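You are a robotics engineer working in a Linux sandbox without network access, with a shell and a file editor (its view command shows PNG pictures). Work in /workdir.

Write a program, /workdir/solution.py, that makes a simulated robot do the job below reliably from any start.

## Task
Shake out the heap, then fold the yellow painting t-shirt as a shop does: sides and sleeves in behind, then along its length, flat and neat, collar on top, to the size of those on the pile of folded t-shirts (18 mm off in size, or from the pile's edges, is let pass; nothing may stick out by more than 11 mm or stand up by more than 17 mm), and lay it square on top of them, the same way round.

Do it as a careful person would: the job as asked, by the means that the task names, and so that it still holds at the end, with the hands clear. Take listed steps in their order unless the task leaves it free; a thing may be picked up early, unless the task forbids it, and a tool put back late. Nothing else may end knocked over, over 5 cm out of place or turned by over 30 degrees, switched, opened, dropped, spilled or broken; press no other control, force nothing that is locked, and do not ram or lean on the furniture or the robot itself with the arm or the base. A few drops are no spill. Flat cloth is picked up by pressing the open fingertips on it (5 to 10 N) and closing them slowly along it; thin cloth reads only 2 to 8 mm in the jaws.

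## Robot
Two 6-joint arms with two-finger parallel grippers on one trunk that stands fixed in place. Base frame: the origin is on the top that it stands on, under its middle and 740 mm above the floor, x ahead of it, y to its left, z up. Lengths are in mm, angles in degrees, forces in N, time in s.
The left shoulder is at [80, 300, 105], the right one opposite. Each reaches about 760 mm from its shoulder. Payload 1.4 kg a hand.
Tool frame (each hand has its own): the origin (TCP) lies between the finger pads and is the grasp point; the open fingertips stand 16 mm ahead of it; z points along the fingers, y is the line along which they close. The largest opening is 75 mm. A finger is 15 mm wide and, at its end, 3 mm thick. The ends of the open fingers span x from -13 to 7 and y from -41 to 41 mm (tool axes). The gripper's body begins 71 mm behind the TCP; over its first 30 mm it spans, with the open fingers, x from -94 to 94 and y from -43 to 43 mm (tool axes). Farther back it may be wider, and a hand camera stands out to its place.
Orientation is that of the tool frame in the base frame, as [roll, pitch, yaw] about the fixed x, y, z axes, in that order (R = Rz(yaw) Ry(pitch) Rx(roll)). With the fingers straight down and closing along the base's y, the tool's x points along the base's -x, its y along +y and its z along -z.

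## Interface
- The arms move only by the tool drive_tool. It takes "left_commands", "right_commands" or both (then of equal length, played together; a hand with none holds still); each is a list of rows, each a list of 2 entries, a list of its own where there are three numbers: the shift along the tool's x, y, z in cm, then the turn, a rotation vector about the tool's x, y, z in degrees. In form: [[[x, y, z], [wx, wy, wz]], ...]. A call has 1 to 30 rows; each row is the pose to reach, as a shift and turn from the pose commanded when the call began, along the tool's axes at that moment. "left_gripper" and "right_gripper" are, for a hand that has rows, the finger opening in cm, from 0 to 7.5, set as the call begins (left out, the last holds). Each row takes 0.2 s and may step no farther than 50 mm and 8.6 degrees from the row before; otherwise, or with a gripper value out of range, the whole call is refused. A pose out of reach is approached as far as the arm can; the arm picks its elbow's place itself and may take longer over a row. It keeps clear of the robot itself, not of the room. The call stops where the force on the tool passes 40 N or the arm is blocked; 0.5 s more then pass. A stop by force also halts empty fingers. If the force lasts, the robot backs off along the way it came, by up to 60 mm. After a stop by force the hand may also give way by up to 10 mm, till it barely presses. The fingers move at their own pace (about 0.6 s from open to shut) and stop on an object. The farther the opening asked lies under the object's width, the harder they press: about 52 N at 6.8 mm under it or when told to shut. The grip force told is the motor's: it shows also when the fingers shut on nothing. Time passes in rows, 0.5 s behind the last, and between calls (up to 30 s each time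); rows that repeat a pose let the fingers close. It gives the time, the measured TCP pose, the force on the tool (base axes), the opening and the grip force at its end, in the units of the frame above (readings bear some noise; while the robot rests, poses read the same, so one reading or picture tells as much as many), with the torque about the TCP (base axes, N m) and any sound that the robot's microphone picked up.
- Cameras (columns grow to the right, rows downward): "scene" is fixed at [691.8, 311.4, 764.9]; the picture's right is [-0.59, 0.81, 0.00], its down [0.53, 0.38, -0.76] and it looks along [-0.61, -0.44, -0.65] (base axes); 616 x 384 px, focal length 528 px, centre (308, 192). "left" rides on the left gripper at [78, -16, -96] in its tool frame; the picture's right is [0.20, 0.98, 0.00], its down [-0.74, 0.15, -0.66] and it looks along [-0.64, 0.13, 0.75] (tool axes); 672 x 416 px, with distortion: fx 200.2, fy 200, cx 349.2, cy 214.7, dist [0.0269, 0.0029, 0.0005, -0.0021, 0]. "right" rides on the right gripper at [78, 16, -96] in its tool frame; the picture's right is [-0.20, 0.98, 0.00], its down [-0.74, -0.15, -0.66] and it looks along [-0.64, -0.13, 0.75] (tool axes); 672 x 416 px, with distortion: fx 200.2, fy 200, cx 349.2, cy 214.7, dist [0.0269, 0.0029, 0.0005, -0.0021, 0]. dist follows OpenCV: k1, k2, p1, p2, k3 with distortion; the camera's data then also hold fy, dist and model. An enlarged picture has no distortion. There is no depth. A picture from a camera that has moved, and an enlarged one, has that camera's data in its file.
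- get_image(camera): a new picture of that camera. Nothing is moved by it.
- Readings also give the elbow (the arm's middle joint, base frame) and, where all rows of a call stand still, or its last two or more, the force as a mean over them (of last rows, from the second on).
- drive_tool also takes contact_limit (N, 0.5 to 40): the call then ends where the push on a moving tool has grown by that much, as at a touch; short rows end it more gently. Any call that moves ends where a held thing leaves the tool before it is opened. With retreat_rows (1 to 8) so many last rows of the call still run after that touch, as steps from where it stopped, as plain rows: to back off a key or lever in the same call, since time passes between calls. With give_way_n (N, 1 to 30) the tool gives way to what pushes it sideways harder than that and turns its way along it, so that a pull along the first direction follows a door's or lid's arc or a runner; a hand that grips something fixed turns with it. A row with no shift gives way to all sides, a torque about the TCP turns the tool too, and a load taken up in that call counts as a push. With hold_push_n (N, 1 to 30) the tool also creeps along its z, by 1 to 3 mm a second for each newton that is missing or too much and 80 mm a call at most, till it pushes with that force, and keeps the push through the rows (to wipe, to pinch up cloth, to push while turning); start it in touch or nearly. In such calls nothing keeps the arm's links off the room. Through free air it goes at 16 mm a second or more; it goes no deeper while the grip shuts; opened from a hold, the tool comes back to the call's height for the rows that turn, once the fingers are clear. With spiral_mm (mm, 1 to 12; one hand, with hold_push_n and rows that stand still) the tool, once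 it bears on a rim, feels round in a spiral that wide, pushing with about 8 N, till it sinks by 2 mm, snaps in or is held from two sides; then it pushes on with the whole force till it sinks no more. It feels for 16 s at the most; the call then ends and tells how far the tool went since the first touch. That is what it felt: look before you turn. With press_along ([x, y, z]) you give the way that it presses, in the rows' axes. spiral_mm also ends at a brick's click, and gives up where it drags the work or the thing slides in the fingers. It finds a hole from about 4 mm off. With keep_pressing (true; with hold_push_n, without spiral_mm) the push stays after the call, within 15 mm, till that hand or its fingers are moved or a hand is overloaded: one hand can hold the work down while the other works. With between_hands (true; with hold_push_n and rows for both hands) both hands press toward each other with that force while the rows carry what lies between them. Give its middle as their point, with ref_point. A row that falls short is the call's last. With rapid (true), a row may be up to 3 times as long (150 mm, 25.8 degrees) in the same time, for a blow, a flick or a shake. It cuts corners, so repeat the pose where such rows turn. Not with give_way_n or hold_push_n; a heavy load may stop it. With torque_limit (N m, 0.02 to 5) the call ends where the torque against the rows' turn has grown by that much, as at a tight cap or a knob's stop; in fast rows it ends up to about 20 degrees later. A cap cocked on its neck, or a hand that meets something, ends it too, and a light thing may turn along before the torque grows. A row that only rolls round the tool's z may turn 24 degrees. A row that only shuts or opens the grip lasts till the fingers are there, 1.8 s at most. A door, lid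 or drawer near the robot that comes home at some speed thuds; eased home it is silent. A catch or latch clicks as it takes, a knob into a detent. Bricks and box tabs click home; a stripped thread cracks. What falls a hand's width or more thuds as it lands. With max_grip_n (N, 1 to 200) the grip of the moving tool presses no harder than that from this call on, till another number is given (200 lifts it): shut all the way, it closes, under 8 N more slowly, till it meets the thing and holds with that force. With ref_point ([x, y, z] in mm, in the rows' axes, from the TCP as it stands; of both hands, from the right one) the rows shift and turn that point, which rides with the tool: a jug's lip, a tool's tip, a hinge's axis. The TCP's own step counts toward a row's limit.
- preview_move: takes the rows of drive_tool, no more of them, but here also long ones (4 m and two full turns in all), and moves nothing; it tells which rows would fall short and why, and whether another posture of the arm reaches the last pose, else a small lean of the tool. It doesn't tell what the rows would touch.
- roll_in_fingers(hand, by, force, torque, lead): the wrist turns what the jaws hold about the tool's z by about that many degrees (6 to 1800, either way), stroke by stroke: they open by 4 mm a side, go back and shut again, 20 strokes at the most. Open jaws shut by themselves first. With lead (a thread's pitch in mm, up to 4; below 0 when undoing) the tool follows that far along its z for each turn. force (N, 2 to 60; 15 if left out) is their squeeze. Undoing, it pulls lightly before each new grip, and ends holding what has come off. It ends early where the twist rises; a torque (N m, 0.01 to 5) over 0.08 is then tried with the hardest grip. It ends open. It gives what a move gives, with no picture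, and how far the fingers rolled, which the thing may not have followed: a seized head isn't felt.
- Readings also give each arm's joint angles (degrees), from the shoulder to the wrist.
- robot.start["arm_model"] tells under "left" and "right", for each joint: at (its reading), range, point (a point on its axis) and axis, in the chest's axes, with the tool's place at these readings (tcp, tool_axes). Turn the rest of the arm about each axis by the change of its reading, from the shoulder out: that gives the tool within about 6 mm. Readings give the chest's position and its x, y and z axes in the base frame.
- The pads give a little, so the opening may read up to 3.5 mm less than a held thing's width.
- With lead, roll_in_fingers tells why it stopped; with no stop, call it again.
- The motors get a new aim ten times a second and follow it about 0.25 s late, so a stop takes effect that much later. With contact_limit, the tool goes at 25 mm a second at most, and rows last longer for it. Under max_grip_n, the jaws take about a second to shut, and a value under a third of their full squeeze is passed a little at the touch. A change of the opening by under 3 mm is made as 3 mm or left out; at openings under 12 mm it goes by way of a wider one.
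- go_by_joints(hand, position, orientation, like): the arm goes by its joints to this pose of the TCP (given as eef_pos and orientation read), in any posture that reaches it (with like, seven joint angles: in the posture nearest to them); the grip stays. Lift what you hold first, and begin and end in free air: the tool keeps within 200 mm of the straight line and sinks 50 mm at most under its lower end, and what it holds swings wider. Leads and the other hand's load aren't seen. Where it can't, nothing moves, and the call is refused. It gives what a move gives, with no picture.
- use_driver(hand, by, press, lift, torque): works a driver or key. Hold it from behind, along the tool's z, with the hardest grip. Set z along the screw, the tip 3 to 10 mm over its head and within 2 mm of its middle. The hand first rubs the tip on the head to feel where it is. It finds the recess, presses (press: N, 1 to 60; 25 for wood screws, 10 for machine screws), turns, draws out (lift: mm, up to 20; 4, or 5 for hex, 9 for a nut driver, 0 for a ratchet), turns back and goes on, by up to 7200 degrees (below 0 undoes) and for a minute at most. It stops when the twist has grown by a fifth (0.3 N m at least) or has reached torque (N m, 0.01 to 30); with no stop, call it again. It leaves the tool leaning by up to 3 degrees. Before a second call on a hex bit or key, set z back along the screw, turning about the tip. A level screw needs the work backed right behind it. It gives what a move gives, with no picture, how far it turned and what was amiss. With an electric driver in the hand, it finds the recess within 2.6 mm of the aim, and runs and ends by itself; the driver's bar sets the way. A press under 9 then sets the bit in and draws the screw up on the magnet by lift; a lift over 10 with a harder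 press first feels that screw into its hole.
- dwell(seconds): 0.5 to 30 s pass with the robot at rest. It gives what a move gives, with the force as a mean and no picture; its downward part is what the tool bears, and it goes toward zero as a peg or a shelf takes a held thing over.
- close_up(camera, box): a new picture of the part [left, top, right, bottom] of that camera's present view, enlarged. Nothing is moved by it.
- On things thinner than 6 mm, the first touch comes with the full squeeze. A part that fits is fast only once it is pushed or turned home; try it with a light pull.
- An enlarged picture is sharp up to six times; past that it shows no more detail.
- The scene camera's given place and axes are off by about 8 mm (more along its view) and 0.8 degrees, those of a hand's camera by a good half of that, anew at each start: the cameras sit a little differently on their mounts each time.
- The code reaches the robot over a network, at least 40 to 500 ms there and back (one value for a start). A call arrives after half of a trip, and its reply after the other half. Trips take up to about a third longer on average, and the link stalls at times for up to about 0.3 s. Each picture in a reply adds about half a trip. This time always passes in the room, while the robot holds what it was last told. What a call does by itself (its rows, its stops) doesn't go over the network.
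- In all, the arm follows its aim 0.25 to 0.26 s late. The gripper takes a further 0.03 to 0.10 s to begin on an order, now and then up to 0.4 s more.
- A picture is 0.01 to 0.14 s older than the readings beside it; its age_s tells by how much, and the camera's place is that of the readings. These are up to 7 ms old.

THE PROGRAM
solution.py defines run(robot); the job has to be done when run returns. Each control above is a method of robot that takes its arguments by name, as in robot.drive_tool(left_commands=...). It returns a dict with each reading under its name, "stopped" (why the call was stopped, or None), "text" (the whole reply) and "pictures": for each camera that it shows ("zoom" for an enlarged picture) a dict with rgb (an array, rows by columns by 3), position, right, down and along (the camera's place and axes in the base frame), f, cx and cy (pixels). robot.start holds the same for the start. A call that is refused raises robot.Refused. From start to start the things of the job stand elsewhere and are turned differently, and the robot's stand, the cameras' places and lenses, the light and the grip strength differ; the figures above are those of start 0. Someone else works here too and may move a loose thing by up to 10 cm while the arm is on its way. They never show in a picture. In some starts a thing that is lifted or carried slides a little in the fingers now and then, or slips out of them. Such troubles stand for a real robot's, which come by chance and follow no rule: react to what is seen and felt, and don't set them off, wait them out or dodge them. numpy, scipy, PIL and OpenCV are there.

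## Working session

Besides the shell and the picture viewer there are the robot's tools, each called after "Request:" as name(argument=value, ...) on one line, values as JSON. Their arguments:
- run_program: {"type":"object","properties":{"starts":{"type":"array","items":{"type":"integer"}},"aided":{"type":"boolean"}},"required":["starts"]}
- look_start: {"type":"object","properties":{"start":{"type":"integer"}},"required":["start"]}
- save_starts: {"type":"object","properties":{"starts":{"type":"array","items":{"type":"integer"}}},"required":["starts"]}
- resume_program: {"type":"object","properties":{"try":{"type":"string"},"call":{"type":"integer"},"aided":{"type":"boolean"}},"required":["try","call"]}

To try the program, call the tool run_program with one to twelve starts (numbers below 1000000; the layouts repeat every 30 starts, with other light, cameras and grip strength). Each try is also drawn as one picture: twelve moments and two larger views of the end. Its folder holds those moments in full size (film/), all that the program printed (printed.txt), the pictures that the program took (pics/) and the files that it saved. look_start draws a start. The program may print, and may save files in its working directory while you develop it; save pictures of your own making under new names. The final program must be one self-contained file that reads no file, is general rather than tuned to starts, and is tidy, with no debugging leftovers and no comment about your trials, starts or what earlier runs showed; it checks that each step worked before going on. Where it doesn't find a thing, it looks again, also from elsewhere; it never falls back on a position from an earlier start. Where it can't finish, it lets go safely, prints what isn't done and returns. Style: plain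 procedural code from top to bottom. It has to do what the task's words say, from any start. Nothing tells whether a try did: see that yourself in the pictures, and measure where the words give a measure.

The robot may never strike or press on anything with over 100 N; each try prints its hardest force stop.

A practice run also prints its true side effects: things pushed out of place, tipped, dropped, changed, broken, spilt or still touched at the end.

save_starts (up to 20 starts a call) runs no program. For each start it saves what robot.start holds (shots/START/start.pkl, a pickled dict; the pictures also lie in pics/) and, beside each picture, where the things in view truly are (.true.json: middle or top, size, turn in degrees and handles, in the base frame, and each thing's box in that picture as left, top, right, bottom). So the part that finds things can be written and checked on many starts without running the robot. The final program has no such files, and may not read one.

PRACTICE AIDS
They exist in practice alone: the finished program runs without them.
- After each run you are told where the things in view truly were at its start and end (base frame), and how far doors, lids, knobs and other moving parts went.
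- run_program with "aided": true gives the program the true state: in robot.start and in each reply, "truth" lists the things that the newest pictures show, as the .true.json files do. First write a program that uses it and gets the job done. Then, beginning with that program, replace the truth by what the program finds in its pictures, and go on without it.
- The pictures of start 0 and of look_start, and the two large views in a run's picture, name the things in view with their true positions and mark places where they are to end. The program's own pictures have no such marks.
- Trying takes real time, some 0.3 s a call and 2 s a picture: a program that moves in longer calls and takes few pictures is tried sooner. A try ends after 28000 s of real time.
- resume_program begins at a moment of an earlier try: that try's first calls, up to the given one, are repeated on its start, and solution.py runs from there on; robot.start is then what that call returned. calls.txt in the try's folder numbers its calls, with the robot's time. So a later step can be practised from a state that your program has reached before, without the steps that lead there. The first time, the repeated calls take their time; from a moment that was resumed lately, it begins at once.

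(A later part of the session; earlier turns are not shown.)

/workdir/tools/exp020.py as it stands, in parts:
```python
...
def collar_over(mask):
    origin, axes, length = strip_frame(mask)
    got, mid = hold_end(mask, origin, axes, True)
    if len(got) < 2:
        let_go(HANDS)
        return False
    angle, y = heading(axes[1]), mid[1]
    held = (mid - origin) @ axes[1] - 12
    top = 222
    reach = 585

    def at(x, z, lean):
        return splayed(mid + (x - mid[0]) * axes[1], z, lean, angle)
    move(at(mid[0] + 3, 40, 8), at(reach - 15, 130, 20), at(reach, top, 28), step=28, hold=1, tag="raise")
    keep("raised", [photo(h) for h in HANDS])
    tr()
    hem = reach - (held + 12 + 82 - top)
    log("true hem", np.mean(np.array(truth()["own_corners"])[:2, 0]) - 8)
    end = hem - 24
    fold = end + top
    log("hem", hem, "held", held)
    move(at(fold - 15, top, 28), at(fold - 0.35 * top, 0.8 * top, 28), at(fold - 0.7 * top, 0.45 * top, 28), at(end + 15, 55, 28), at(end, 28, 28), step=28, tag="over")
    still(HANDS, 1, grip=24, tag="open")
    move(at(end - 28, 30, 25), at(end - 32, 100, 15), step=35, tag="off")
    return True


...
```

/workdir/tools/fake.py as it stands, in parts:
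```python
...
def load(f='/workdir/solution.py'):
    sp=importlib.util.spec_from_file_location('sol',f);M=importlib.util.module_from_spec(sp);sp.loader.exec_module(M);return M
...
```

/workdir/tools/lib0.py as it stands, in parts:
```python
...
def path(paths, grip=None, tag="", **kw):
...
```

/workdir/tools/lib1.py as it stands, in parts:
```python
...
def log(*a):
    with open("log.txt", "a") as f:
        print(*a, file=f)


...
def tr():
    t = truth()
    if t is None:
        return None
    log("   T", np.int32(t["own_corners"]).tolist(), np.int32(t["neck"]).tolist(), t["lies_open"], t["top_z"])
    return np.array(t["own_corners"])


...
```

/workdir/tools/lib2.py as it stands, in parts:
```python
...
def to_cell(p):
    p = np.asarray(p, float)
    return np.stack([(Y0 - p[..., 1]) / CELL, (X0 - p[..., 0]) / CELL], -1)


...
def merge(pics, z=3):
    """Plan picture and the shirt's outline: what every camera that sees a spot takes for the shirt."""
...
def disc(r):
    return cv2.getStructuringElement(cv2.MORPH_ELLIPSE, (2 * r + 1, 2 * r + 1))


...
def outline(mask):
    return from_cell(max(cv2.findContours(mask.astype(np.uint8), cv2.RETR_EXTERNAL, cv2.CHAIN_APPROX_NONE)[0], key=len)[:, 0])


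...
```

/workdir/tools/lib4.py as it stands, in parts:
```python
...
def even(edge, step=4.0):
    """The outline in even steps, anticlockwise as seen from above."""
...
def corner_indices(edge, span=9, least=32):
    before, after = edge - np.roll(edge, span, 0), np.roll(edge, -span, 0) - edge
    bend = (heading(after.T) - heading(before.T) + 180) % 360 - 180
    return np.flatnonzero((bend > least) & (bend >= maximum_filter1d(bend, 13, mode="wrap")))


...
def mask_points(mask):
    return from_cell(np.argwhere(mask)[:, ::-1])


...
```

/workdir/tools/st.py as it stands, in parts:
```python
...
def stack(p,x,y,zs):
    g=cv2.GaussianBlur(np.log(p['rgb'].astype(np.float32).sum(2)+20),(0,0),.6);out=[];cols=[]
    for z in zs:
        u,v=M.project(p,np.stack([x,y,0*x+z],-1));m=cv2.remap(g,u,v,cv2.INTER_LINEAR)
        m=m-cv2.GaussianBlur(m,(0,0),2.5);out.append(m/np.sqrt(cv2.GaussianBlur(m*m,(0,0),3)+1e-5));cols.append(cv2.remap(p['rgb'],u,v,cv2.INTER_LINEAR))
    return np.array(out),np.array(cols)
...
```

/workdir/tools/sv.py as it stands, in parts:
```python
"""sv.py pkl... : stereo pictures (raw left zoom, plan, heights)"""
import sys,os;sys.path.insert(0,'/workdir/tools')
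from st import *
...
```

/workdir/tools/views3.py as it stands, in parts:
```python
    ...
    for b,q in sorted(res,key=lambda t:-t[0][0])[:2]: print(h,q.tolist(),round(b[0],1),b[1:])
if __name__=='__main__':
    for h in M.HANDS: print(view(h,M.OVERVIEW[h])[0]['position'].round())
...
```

View /workdir/view/a.png

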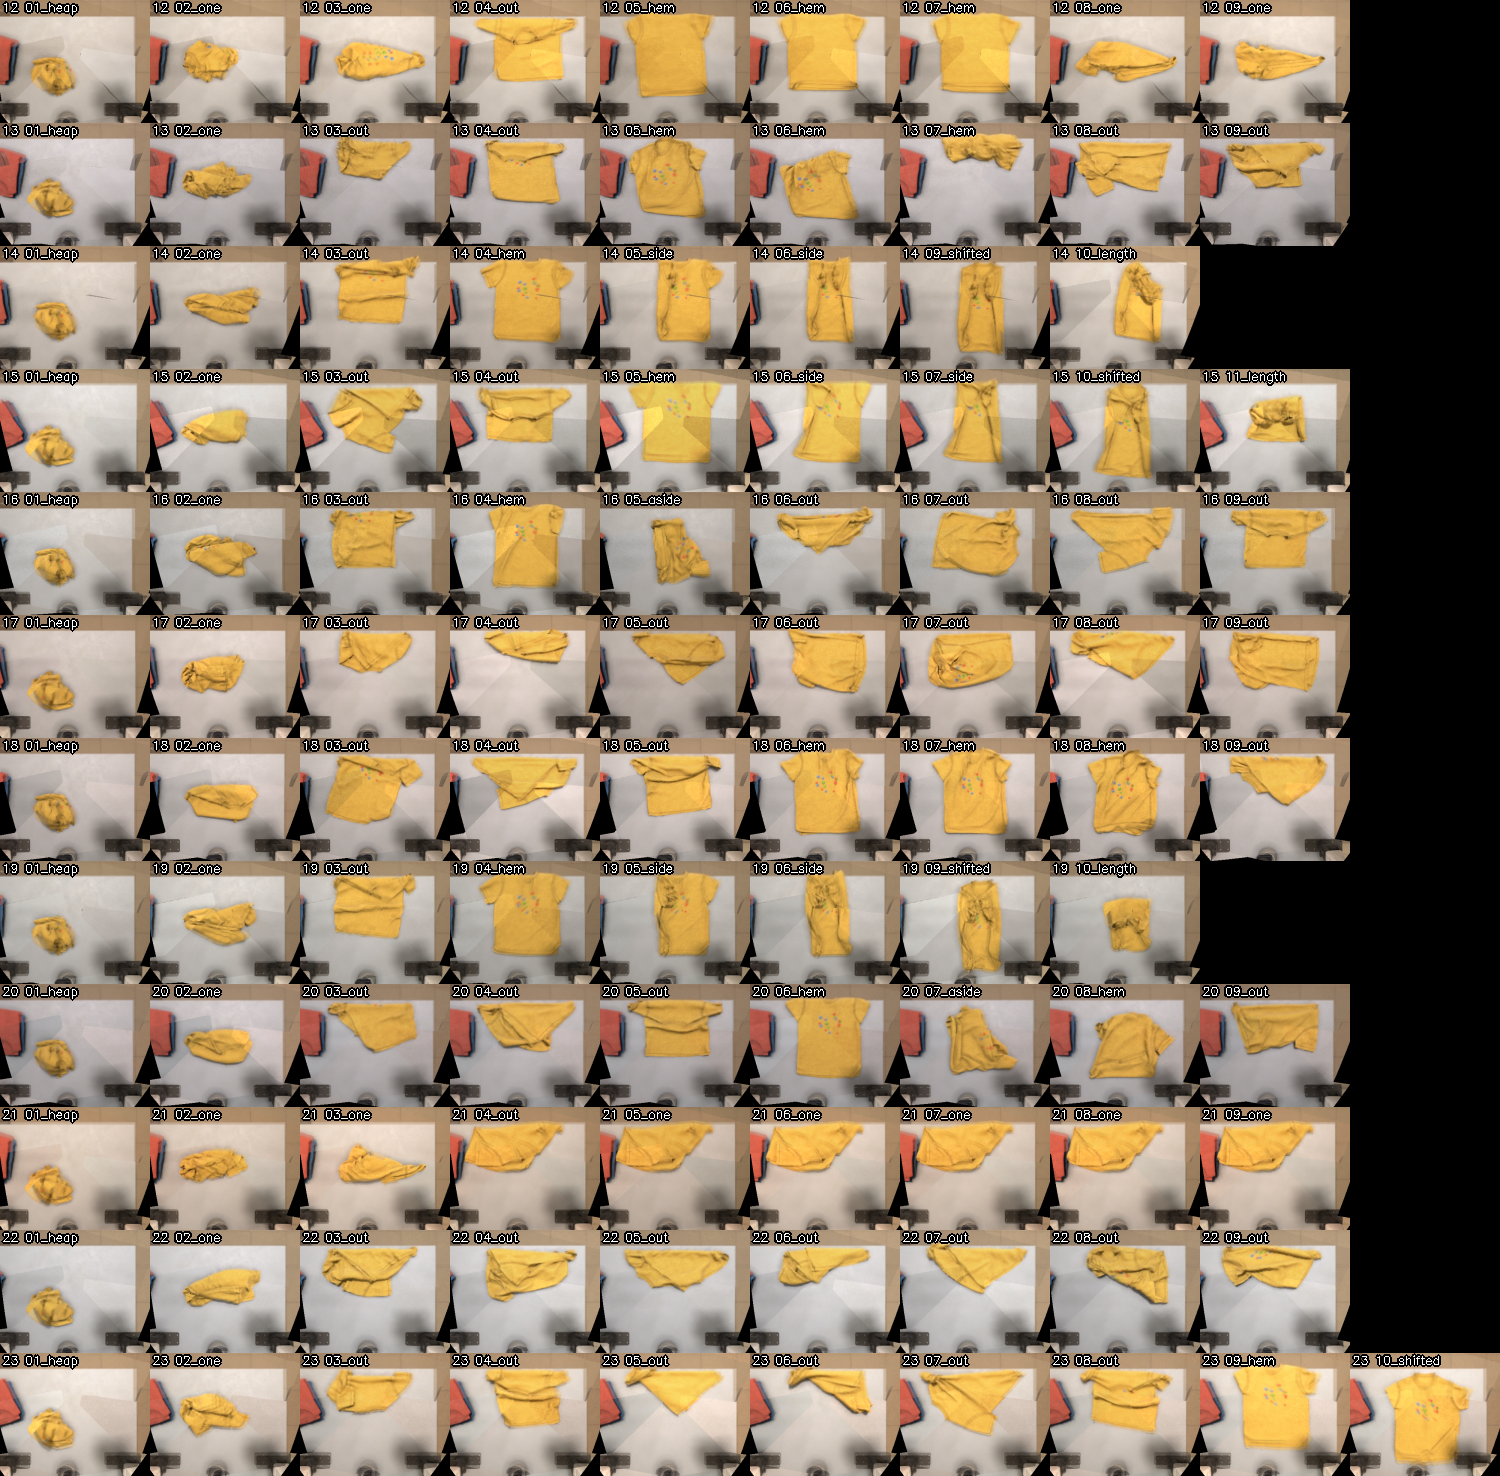

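```bash
cd /workdir; cat > tools/data.py <<'F'
"""collect plan views with truth into /tmp/views.pkl"""
import sys,glob,pickle,os,numpy as np,cv2
sys.path.insert(0,'/workdir/tools');import fake
M=fake.load()
out=pickle.load(open('/workdir/view/views.pkl','rb')) if os.path.exists('/workdir/view/views.pkl') else {}
for run in sys.argv[1:]:
  for f in sorted(glob.glob('/workdir/runs/%s_start*/[0-9][0-9]_*.pkl'%run)):
    key=f.split('runs/')[1][:-4].replace('_start','/')
    if key in out or not os.path.exists(f[:-4]+'.png'): continue
    d=pickle.load(open(f,'rb'))
    if not isinstance(d,tuple) or len(d)<3: continue
    rgb,mask=M.merge(d[0]);T=[t for t in d[1] or [] if 'yellow' in t['name']]
    out[key]=dict(rgb=rgb,mask=mask,T=T[0] if T else None,held=d[2],extra=d[3:] )
pickle.dump(out,open('/workdir/view/views.pkl','wb'));print(len(out))
F
python tools/data.py 009 010; cat > tools/ov.py <<'F'
import sys,pickle,numpy as np,cv2
sys.path.insert(0,'/workdir/tools');import fake
M=fake.load()
V=pickle.load(open('/workdir/view/views.pkl','rb'))
def draw(k,extra=None,W=240):
    d=V[k];im=d['rgb'][...,::-1].copy()
    g=cv2.cvtColor(im,cv2.COLOR_BGR2GRAY).astype(np.float32);hp=g-cv2.GaussianBlur(g,(0,0),6);im=np.clip(im+1.2*hp[...,None]*d['mask'][...,None],0,255).astype(np.uint8)
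    if d['T']:
        for p,c in zip(d['T']['own_corners']+[d['T']['neck']],[(255,0,0)]*2+[(0,0,255)]*2+[(0,160,0)]): cv2.circle(im,tuple(np.int32(M.to_cell(p[:2]))),4,c,-1)
    for p in (d['held'] or {}).values(): cv2.drawMarker(im,tuple(np.int32(M.to_cell(p))),(0,0,0),cv2.MARKER_CROSS,10,2)
    if extra: extra(im,d,k)
    im=im[45:310,185:525];im=cv2.resize(im,(W,int(W*265/340)),interpolation=cv2.INTER_AREA)
    t=k[1:];cv2.putText(im,t,(2,im.shape[0]-4),0,.38,(0,0,0),3);cv2.putText(im,t,(2,im.shape[0]-4),0,.38,(255,255,255),1);return im
def sheet(keys,extra=None,W=240,C=8):
    ims=[draw(k,extra,W) for k in keys];ims+=[0*ims[0]]*(-len(ims)%C)
    cv2.imwrite('/workdir/view/a.png',np.vstack([np.hstack(ims[i:i+C]) for i in range(0,len(ims),C)]))
if __name__=='__main__':
    ks=[k for k in V if all(a in k for a in sys.argv[1:])];print(len(ks));sheet(ks[:56])
F
python tools/ov.py 010 out; python -c "
import pickle,collections;V=pickle.load(open('/workdir/view/views.pkl','rb'));print(collections.Counter((k[:3],k.split('_')[-1]) for k in V))"
```

```text
194
43
Counter({('010', 'out'): 43, ('009', 'one'): 28, ('009', 'hem'): 26, ('010', 'one'): 21, ('010', 'hem'): 16, ('009', 'heap'): 12, ('009', 'far'): 12, ('010', 'heap'): 12, ('010', 'side'): 8, ('009', 'sleeves'): 5, ('010', 'shifted'): 4, ('010', 'length'): 4, ('010', 'aside'): 2, ('009', 'shoulders'): 1})
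```

View /workdir/view/a.png

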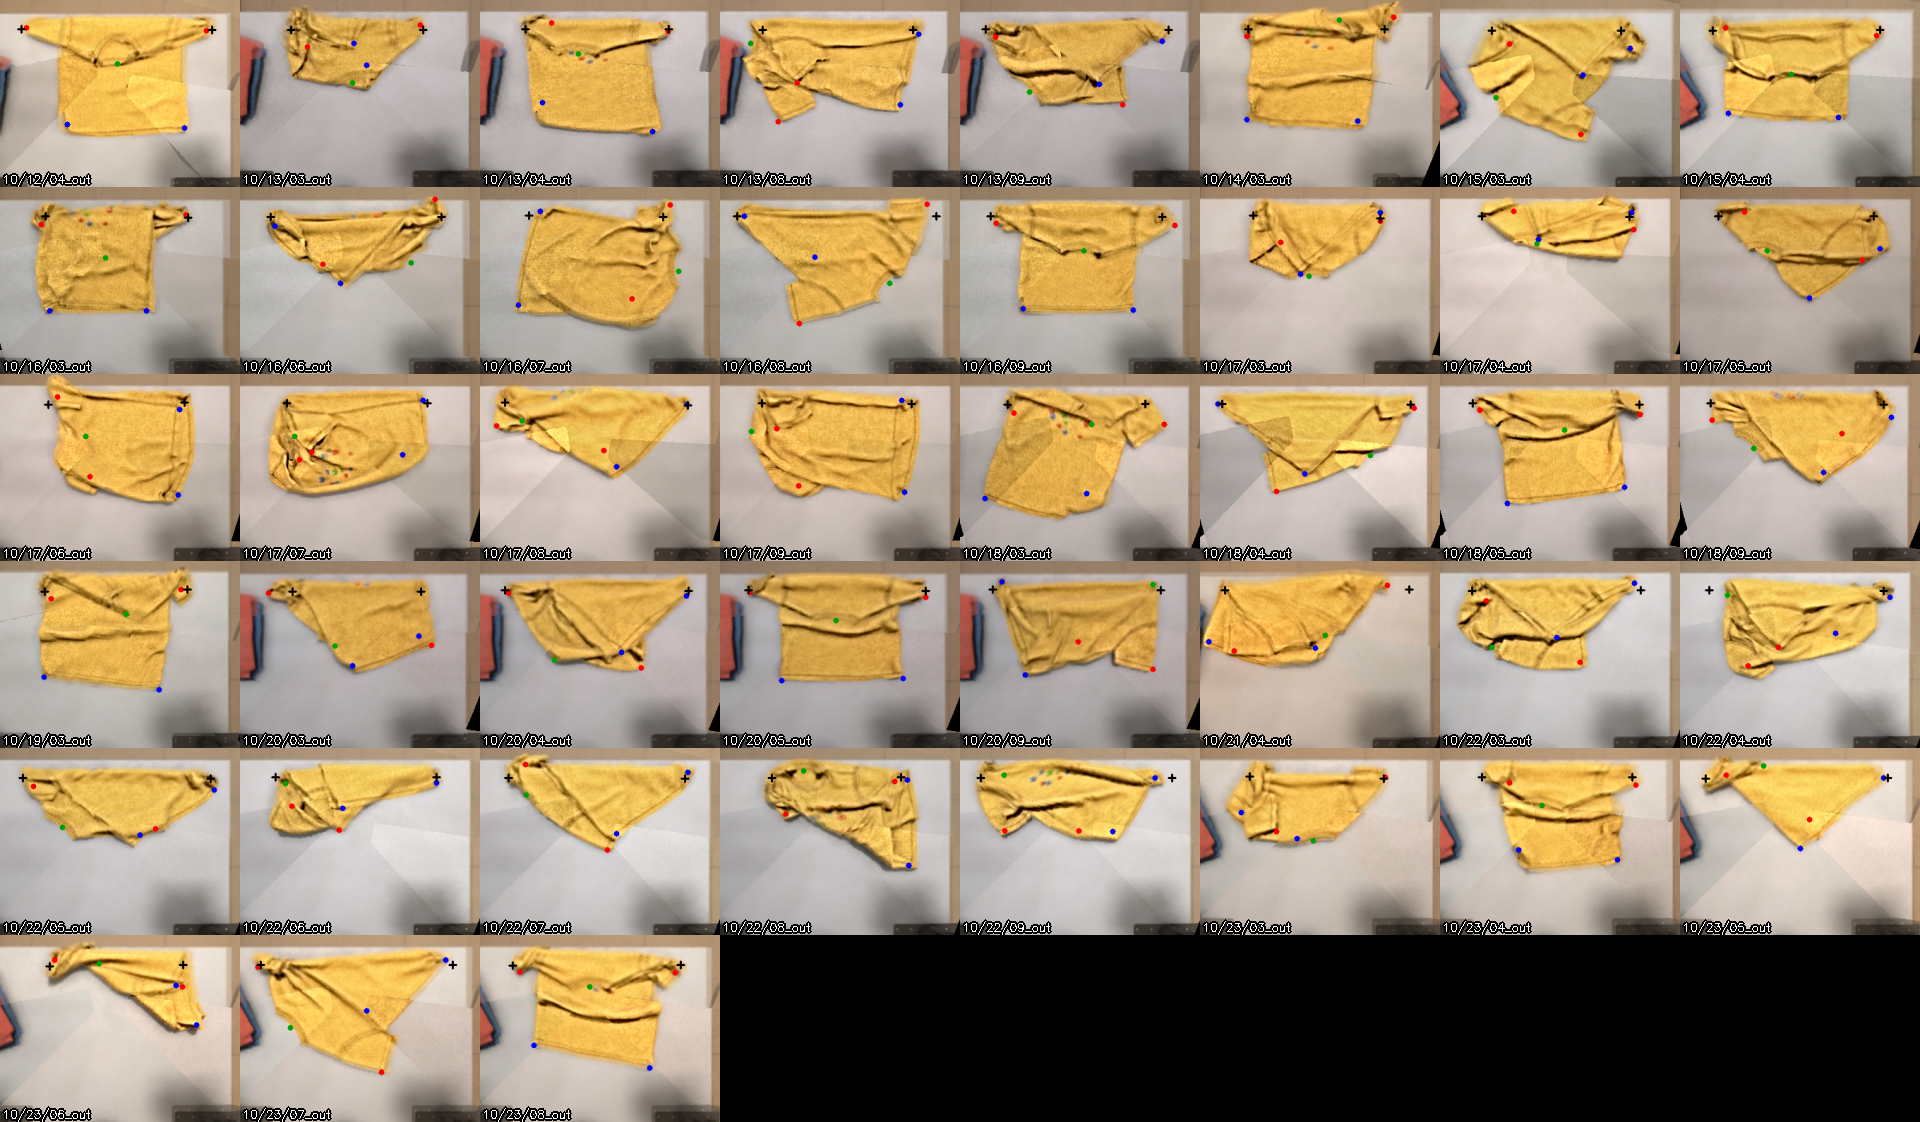

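```bash
cd /workdir; cat > tools/hang.py <<'F'
import sys,time;sys.path.insert(0,'/workdir/tools')
from ov import *
unit,way,heading=M.unit,M.way,M.heading
HALF=np.array([(0,0),(172,0),(172,285),(222,272),(268,362),(176,462),(58,486),(0,470)],float)
POLY=np.vstack([HALF,HALF[-2:0:-1]*[-1,1]])
MARKS=np.array([(172,0),(-172,0),(255,335),(-255,335),(176,455),(-176,455)],float)
def pattern(step):
    g=np.stack(np.meshgrid(np.arange(-270,271,step),np.arange(0,490,step)),-1).reshape(-1,2).astype(float)
    d=np.array([cv2.pointPolygonTest(POLY.astype(np.float32),tuple(p),True) for p in g])
    return g,d
G,D=pattern(10);BODY=G[D>=2]
G2,D2=pattern(27);SPOTS=np.vstack([G2[(D2>4)&(D2<40)]])
def hung(P,a,b,span,k):
    e=unit(b-a);L=np.linalg.norm(b-a)
    s=(P-a)@e;d=np.abs((P-a)@[-e[1],e[0]])
    over=s-np.clip(s,0,L)
    return np.c_[np.clip(s,0,L)*span/L+0.4*over,k*np.sqrt(d*d+0.7*over*over)]
C=10.0
def match(mask,held,top=40):
    l,r=held['left'],held['right'];span=np.linalg.norm(l-r);e=(r-l)/span;n=np.array([e[1],-e[0]])
    pts=M.mask_points(mask)
    if (pts.mean(0)-l)@n<0:n=-n
    P=np.c_[(pts-l)@e,(pts-l)@n];P[:,1]=np.maximum(P[:,1],0)
    def ras(P):
        im=np.zeros((56,84),np.uint8);ij=np.clip(np.int32(np.round((P+[120,10])/C)),0,[83,55]);im[ij[:,1],ij[:,0]]=1;return im
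    O=ras(P[::3]);O=cv2.morphologyEx(O,cv2.MORPH_CLOSE,np.ones((2,2),np.uint8),anchor=(0,0)) if 0 else O
    sd=cv2.distanceTransform(1-O,cv2.DIST_L2,3)-cv2.distanceTransform(O,cv2.DIST_L2,3)
    out=[]
    for a in SPOTS[SPOTS[:,0]>=0]:
        dist=np.linalg.norm(SPOTS-a,axis=1)
        for b in SPOTS[(dist>span-25)&(dist<span+50)]:
            for k in (0.8,0.92):
                R=cv2.morphologyEx(ras(hung(BODY,a,b,span,k)),cv2.MORPH_CLOSE,np.ones((3,3),np.uint8))
                rd=cv2.distanceTransform(1-R,cv2.DIST_L2,3)
                cost=np.minimum(sd[(R>0)&(O==0)],6).sum()+np.minimum(rd[(O>0)&(R==0)],6).sum()
                out.append((cost,a,b,k))
    out.sort(key=lambda t:t[0])
    return [(c,a,b,k,l+hung(MARKS,a,b,span,k)@[e,n],l+hung(BODY,a,b,span,k)@[e,n]) for c,a,b,k in out[:top]]
if __name__=='__main__':
    ks=[k for k in V if k.endswith(('out','far')) and V[k]['held'] and len(V[k]['held'])==2 and all(a in k for a in sys.argv[1:])]
    def extra(im,d,k):
        t=time.time();H=match(d['mask'],d['held']);c,a,b,kk,marks,body=H[0]
        R=np.zeros(im.shape[:2],np.uint8)
        for p in np.int32(M.to_cell(body)):cv2.circle(R,tuple(p),4,1,-1)
        cv2.drawContours(im,cv2.findContours(R,cv2.RETR_EXTERNAL,cv2.CHAIN_APPROX_NONE)[0],-1,(255,255,255),1)
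        for p,col in zip(marks,[(255,0,0)]*2+[(0,0,255)]*2):cv2.circle(im,tuple(np.int32(M.to_cell(p))),9,col,2)
        cv2.putText(im,'%d'%c,(440,300),0,.6,(0,0,0),2)
    t=time.time();sheet(ks[:48],extra);print(len(ks),(time.time()-t)/len(ks))
F
python tools/hang.py 010
```

```text
43 0.18500168378963028
```

View /workdir/view/a.png

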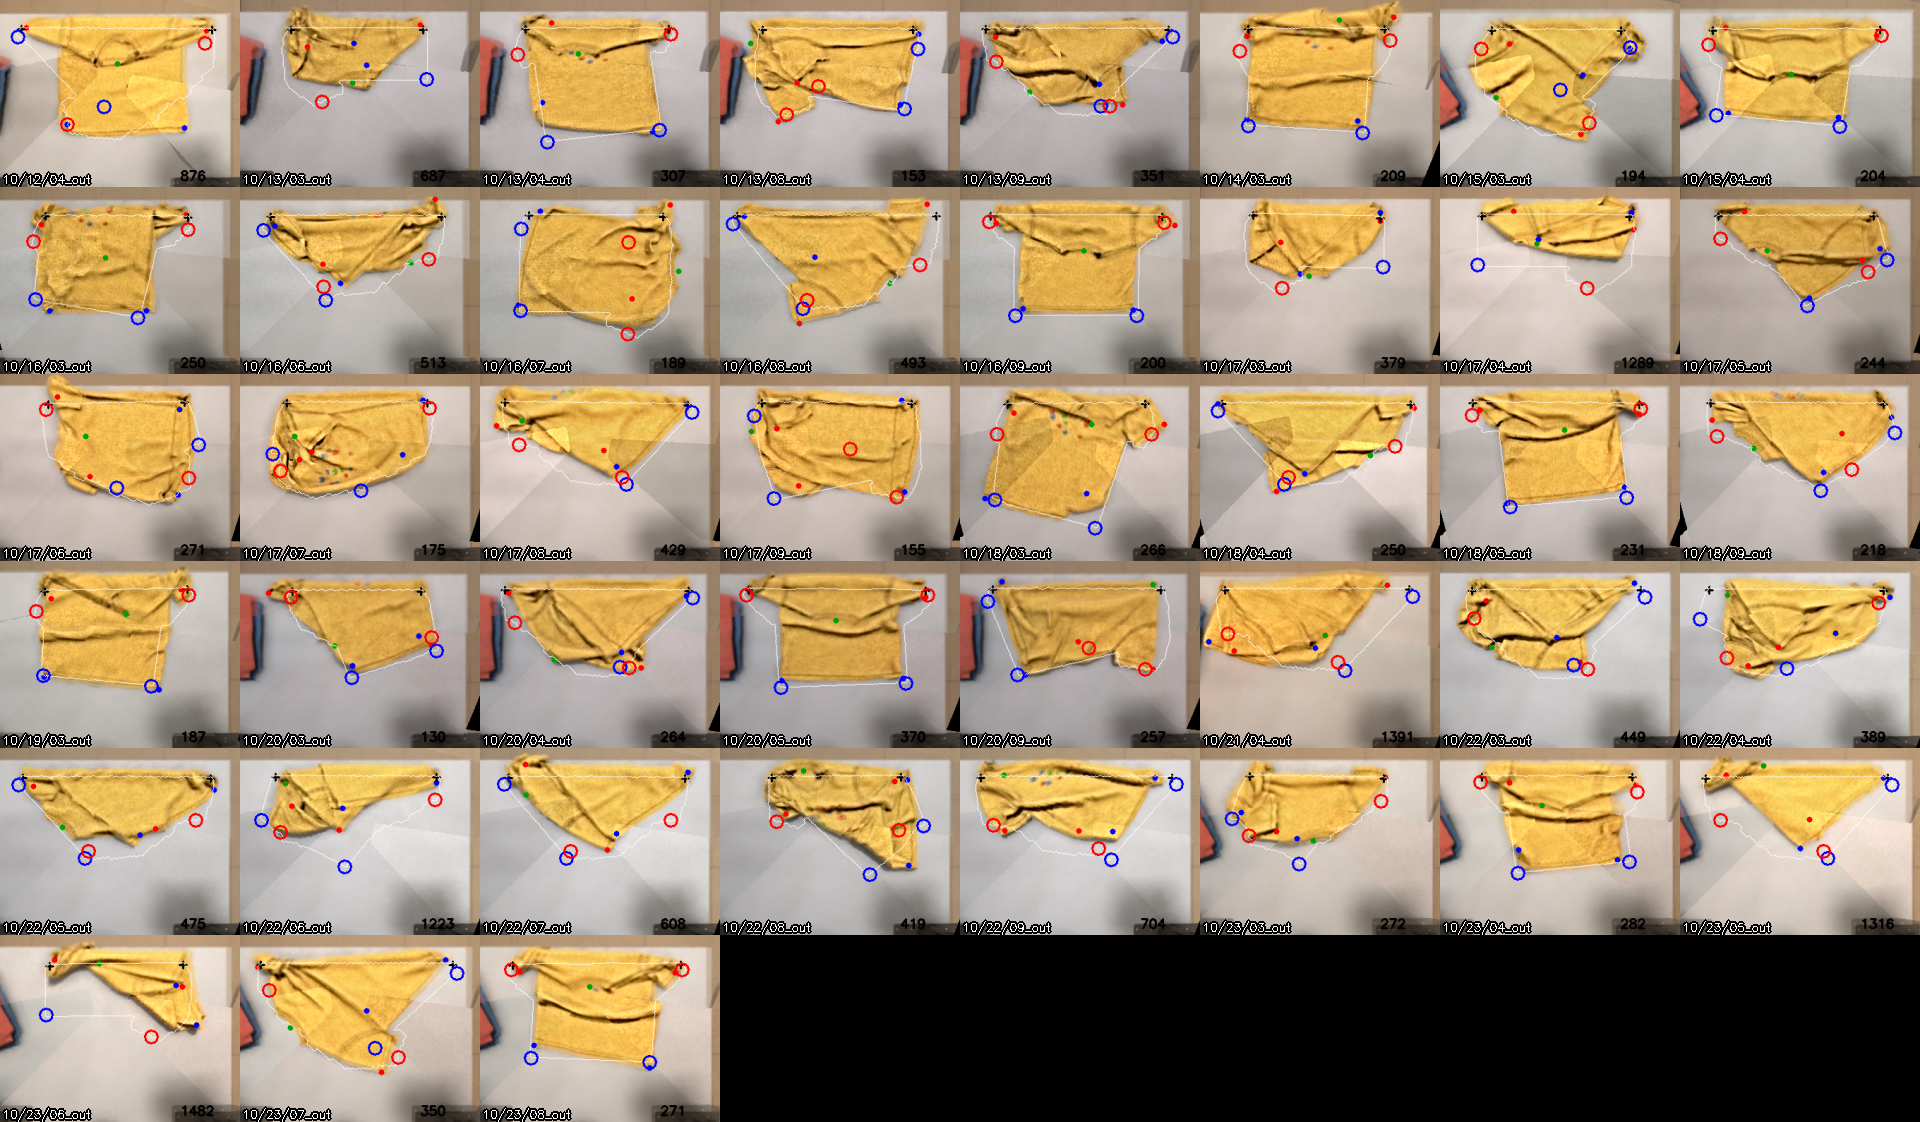

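```bash
cd /workdir; cat > tools/hang2.py <<'F'
import sys,time;sys.path.insert(0,'/workdir/tools')
from hang import *
SLEEVE=np.abs(BODY[:,0])>176;UPPER=(BODY[:,1]>330)|SLEEVE
HEMLINE=np.c_[np.linspace(-160,160,17),np.zeros(17)]
def terms(d):
    mask,held=d['mask'],d['held']
    l,r=held['left'],held['right'];span=np.linalg.norm(l-r);e=(r-l)/span;n=np.array([e[1],-e[0]])
    if (M.mask_points(mask).mean(0)-l)@n<0:n=-n
    gx,gy=np.meshgrid(np.arange(84)*C-120,np.arange(56)*C-10)
    uv=np.float32(M.to_cell(l+gx[...,None]*e+gy[...,None]*n))
    O=cv2.remap(mask.astype(np.uint8),uv,None,cv2.INTER_NEAREST);O[0]=0
    g=np.log(d['rgb'][...,0].astype(np.float32)+10);inner=cv2.erode(mask.astype(np.uint8),M.disc(4)).astype(np.float32)
    dark=np.minimum(cv2.morphologyEx(g,cv2.MORPH_BLACKHAT,M.disc(3)),0.3)*inner
    E=cv2.remap(cv2.GaussianBlur(dark,(0,0),5)/(cv2.GaussianBlur(inner,(0,0),5)+.05),uv,None,cv2.INTER_LINEAR)
    E=(E-E[O>0].mean())/E[O>0].std()*O
    def ras(P):
        im=np.zeros((56,84),np.uint8);ij=np.clip(np.int32(np.round((P+[120,10])/C)),0,[83,55]);im[ij[:,1],ij[:,0]]=1
        return cv2.morphologyEx(im,cv2.MORPH_CLOSE,np.ones((3,3),np.uint8))
    od=np.minimum(cv2.distanceTransform(1-O,cv2.DIST_L2,3),6);idist=np.minimum(cv2.distanceTransform(O,cv2.DIST_L2,3),6)
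    edge=M.even(M.outline(mask));cor=edge[M.corner_indices(edge,9,40)];cor=np.c_[(cor-l)@e,(cor-l)@n]
    F,K=[],[]
    for a in SPOTS[SPOTS[:,0]>=0]:
        dist=np.linalg.norm(SPOTS-a,axis=1)
        for b,L in zip(SPOTS,dist):
            if not span-65<L<span+60: continue
            for k in (0.7,0.8,0.9):
                P=hung(BODY,a,b,span,k);B=ras(P[~SLEEVE]);U=ras(P[UPPER]);R=B|U
                rd=np.minimum(cv2.distanceTransform(1-R,cv2.DIST_L2,3),6)
                mk=hung(MARKS,a,b,span,k);low=(B>0)&(U==0)
                ij=np.clip(np.int32(np.round((hung(HEMLINE,a,b,span,k)+[120,10])/C)),0,[83,55])
                hc=np.minimum(np.linalg.norm(mk[:2,None]-cor,axis=2).min(1),70).sum()
                F.append([od[low].sum(),od[(U>0)&(B>0)].sum(),od[(U>0)&(B==0)].sum(),rd[O>0].sum(),E[U>0].sum(),hc,abs(L-span),idist[ij[:,1],ij[:,0]].sum(),abs(k-.8)*1000,k*1000])
                K.append(l+mk@[e,n])
    return np.array(F,float),np.array(K)
def err(K,T):
    T=np.array(T['own_corners'])[:,:2]
    h=np.minimum(*[np.minimum(np.linalg.norm(K[:,:2]-t,axis=2),200).mean(1) for t in (T[:2],T[1::-1])])
    c=np.minimum(*[np.minimum(np.linalg.norm(K[:,2:4]-t,axis=2),200).mean(1) for t in (T[2:],T[:1:-1])])
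    return h,c
if __name__=='__main__':
    import os
    D=pickle.load(open('/tmp/terms.pkl','rb')) if os.path.exists('/tmp/terms.pkl') else {}
    for k in V:
        if k.endswith(('out','far','side2')) and V[k]['held'] and len(V[k]['held'])==2 and k not in D and V[k]['T']:
            D[k]=terms(V[k])
    pickle.dump(D,open('/tmp/terms.pkl','wb'))
    D={k:v for k,v in D.items() if len(v[0])}
    Q={k:(lambda h,c:np.exp(-(h/45)**2-(c/110)**2)+1e-4*0)(*err(D[k][1],V[k]['T'])) for k in D}
    from scipy.optimize import minimize
    from scipy.special import softmax
    def loss(w,ks=D): return -np.mean([np.log(softmax(-D[k][0]@w/100)@Q[k]+.02) for k in ks])+.01*np.sum(w**2)
    w0=np.array([1,1,1,1,0,0,0,0,0,0.]);print(len(D),loss(w0))
    w=minimize(loss,w0,method='L-BFGS-B').x;print(w.round(2),loss(w))
    for ww in (w0,w):
        h=np.array([err(D[k][1],V[k]['T'])[0][np.argmin(D[k][0]@ww)] for k in D]);print(np.median(h),(h<60).mean(),(h<80).mean())
    print([(k,int(x)) for k,x in zip(D,h) if x>70]);print([(k,int(err(D[k][1],V[k]['T'])[0].min())) for k,x in zip(D,h) if x>70])
    np.save('/tmp/w.npy',w)
F
time python tools/hang2.py
```

```text
55 2.268672330743553
[ 2.49  0.91  1.11  1.35 -1.17  1.92  0.4  -0.09  0.05  0.87] 1.9259812290436946
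48.86541721773557 0.5818181818181818 0.6181818181818182
36.31708938083064 0.6545454545454545 0.7272727272727273
[('009/0/07_far', 76), ('009/11/03_far', 157), ('009/11/06_far', 170), ('009/4/02_far', 132), ('010/13/03_out', 200), ('010/16/06_out', 156), ('010/16/07_out', 107), ('010/17/03_out', 141), ('010/17/04_out', 166), ('010/17/06_out', 113), ('010/20/09_out', 108), ('010/22/03_out', 147), ('010/22/04_out', 110), ('010/22/06_out', 162), ('010/22/08_out', 115), ('010/23/06_out', 131)]
[('009/0/07_far', 43), ('009/11/03_far', 59), ('009/11/06_far', 55), ('009/4/02_far', 45), ('010/13/03_out', 116), ('010/16/06_out', 14), ('010/16/07_out', 33), ('010/17/03_out', 18), ('010/17/04_out', 56), ('010/17/06_out', 18), ('010/20/09_out', 35), ('010/22/03_out', 34), ('010/22/04_out', 37), ('010/22/06_out', 38), ('010/22/08_out', 13), ('010/23/06_out', 12)]
real	1m3.538s
user	1m2.256s
sys	0m0.310s
```

```bash
cd /workdir; cat > /tmp/hv.py <<'F'
import sys;sys.path.insert(0,'/workdir/tools')
from ov import *
ks=[k for k in V if k.endswith('hem')]
def extra(im,d,k):
    cv2.putText(im,'%.2f'%d['T']['lies_open'],(450,300),0,.7,(0,0,0),2)
sheet(ks,extra,270,7)
F
python /tmp/hv.py
```

```text
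(no output)
```

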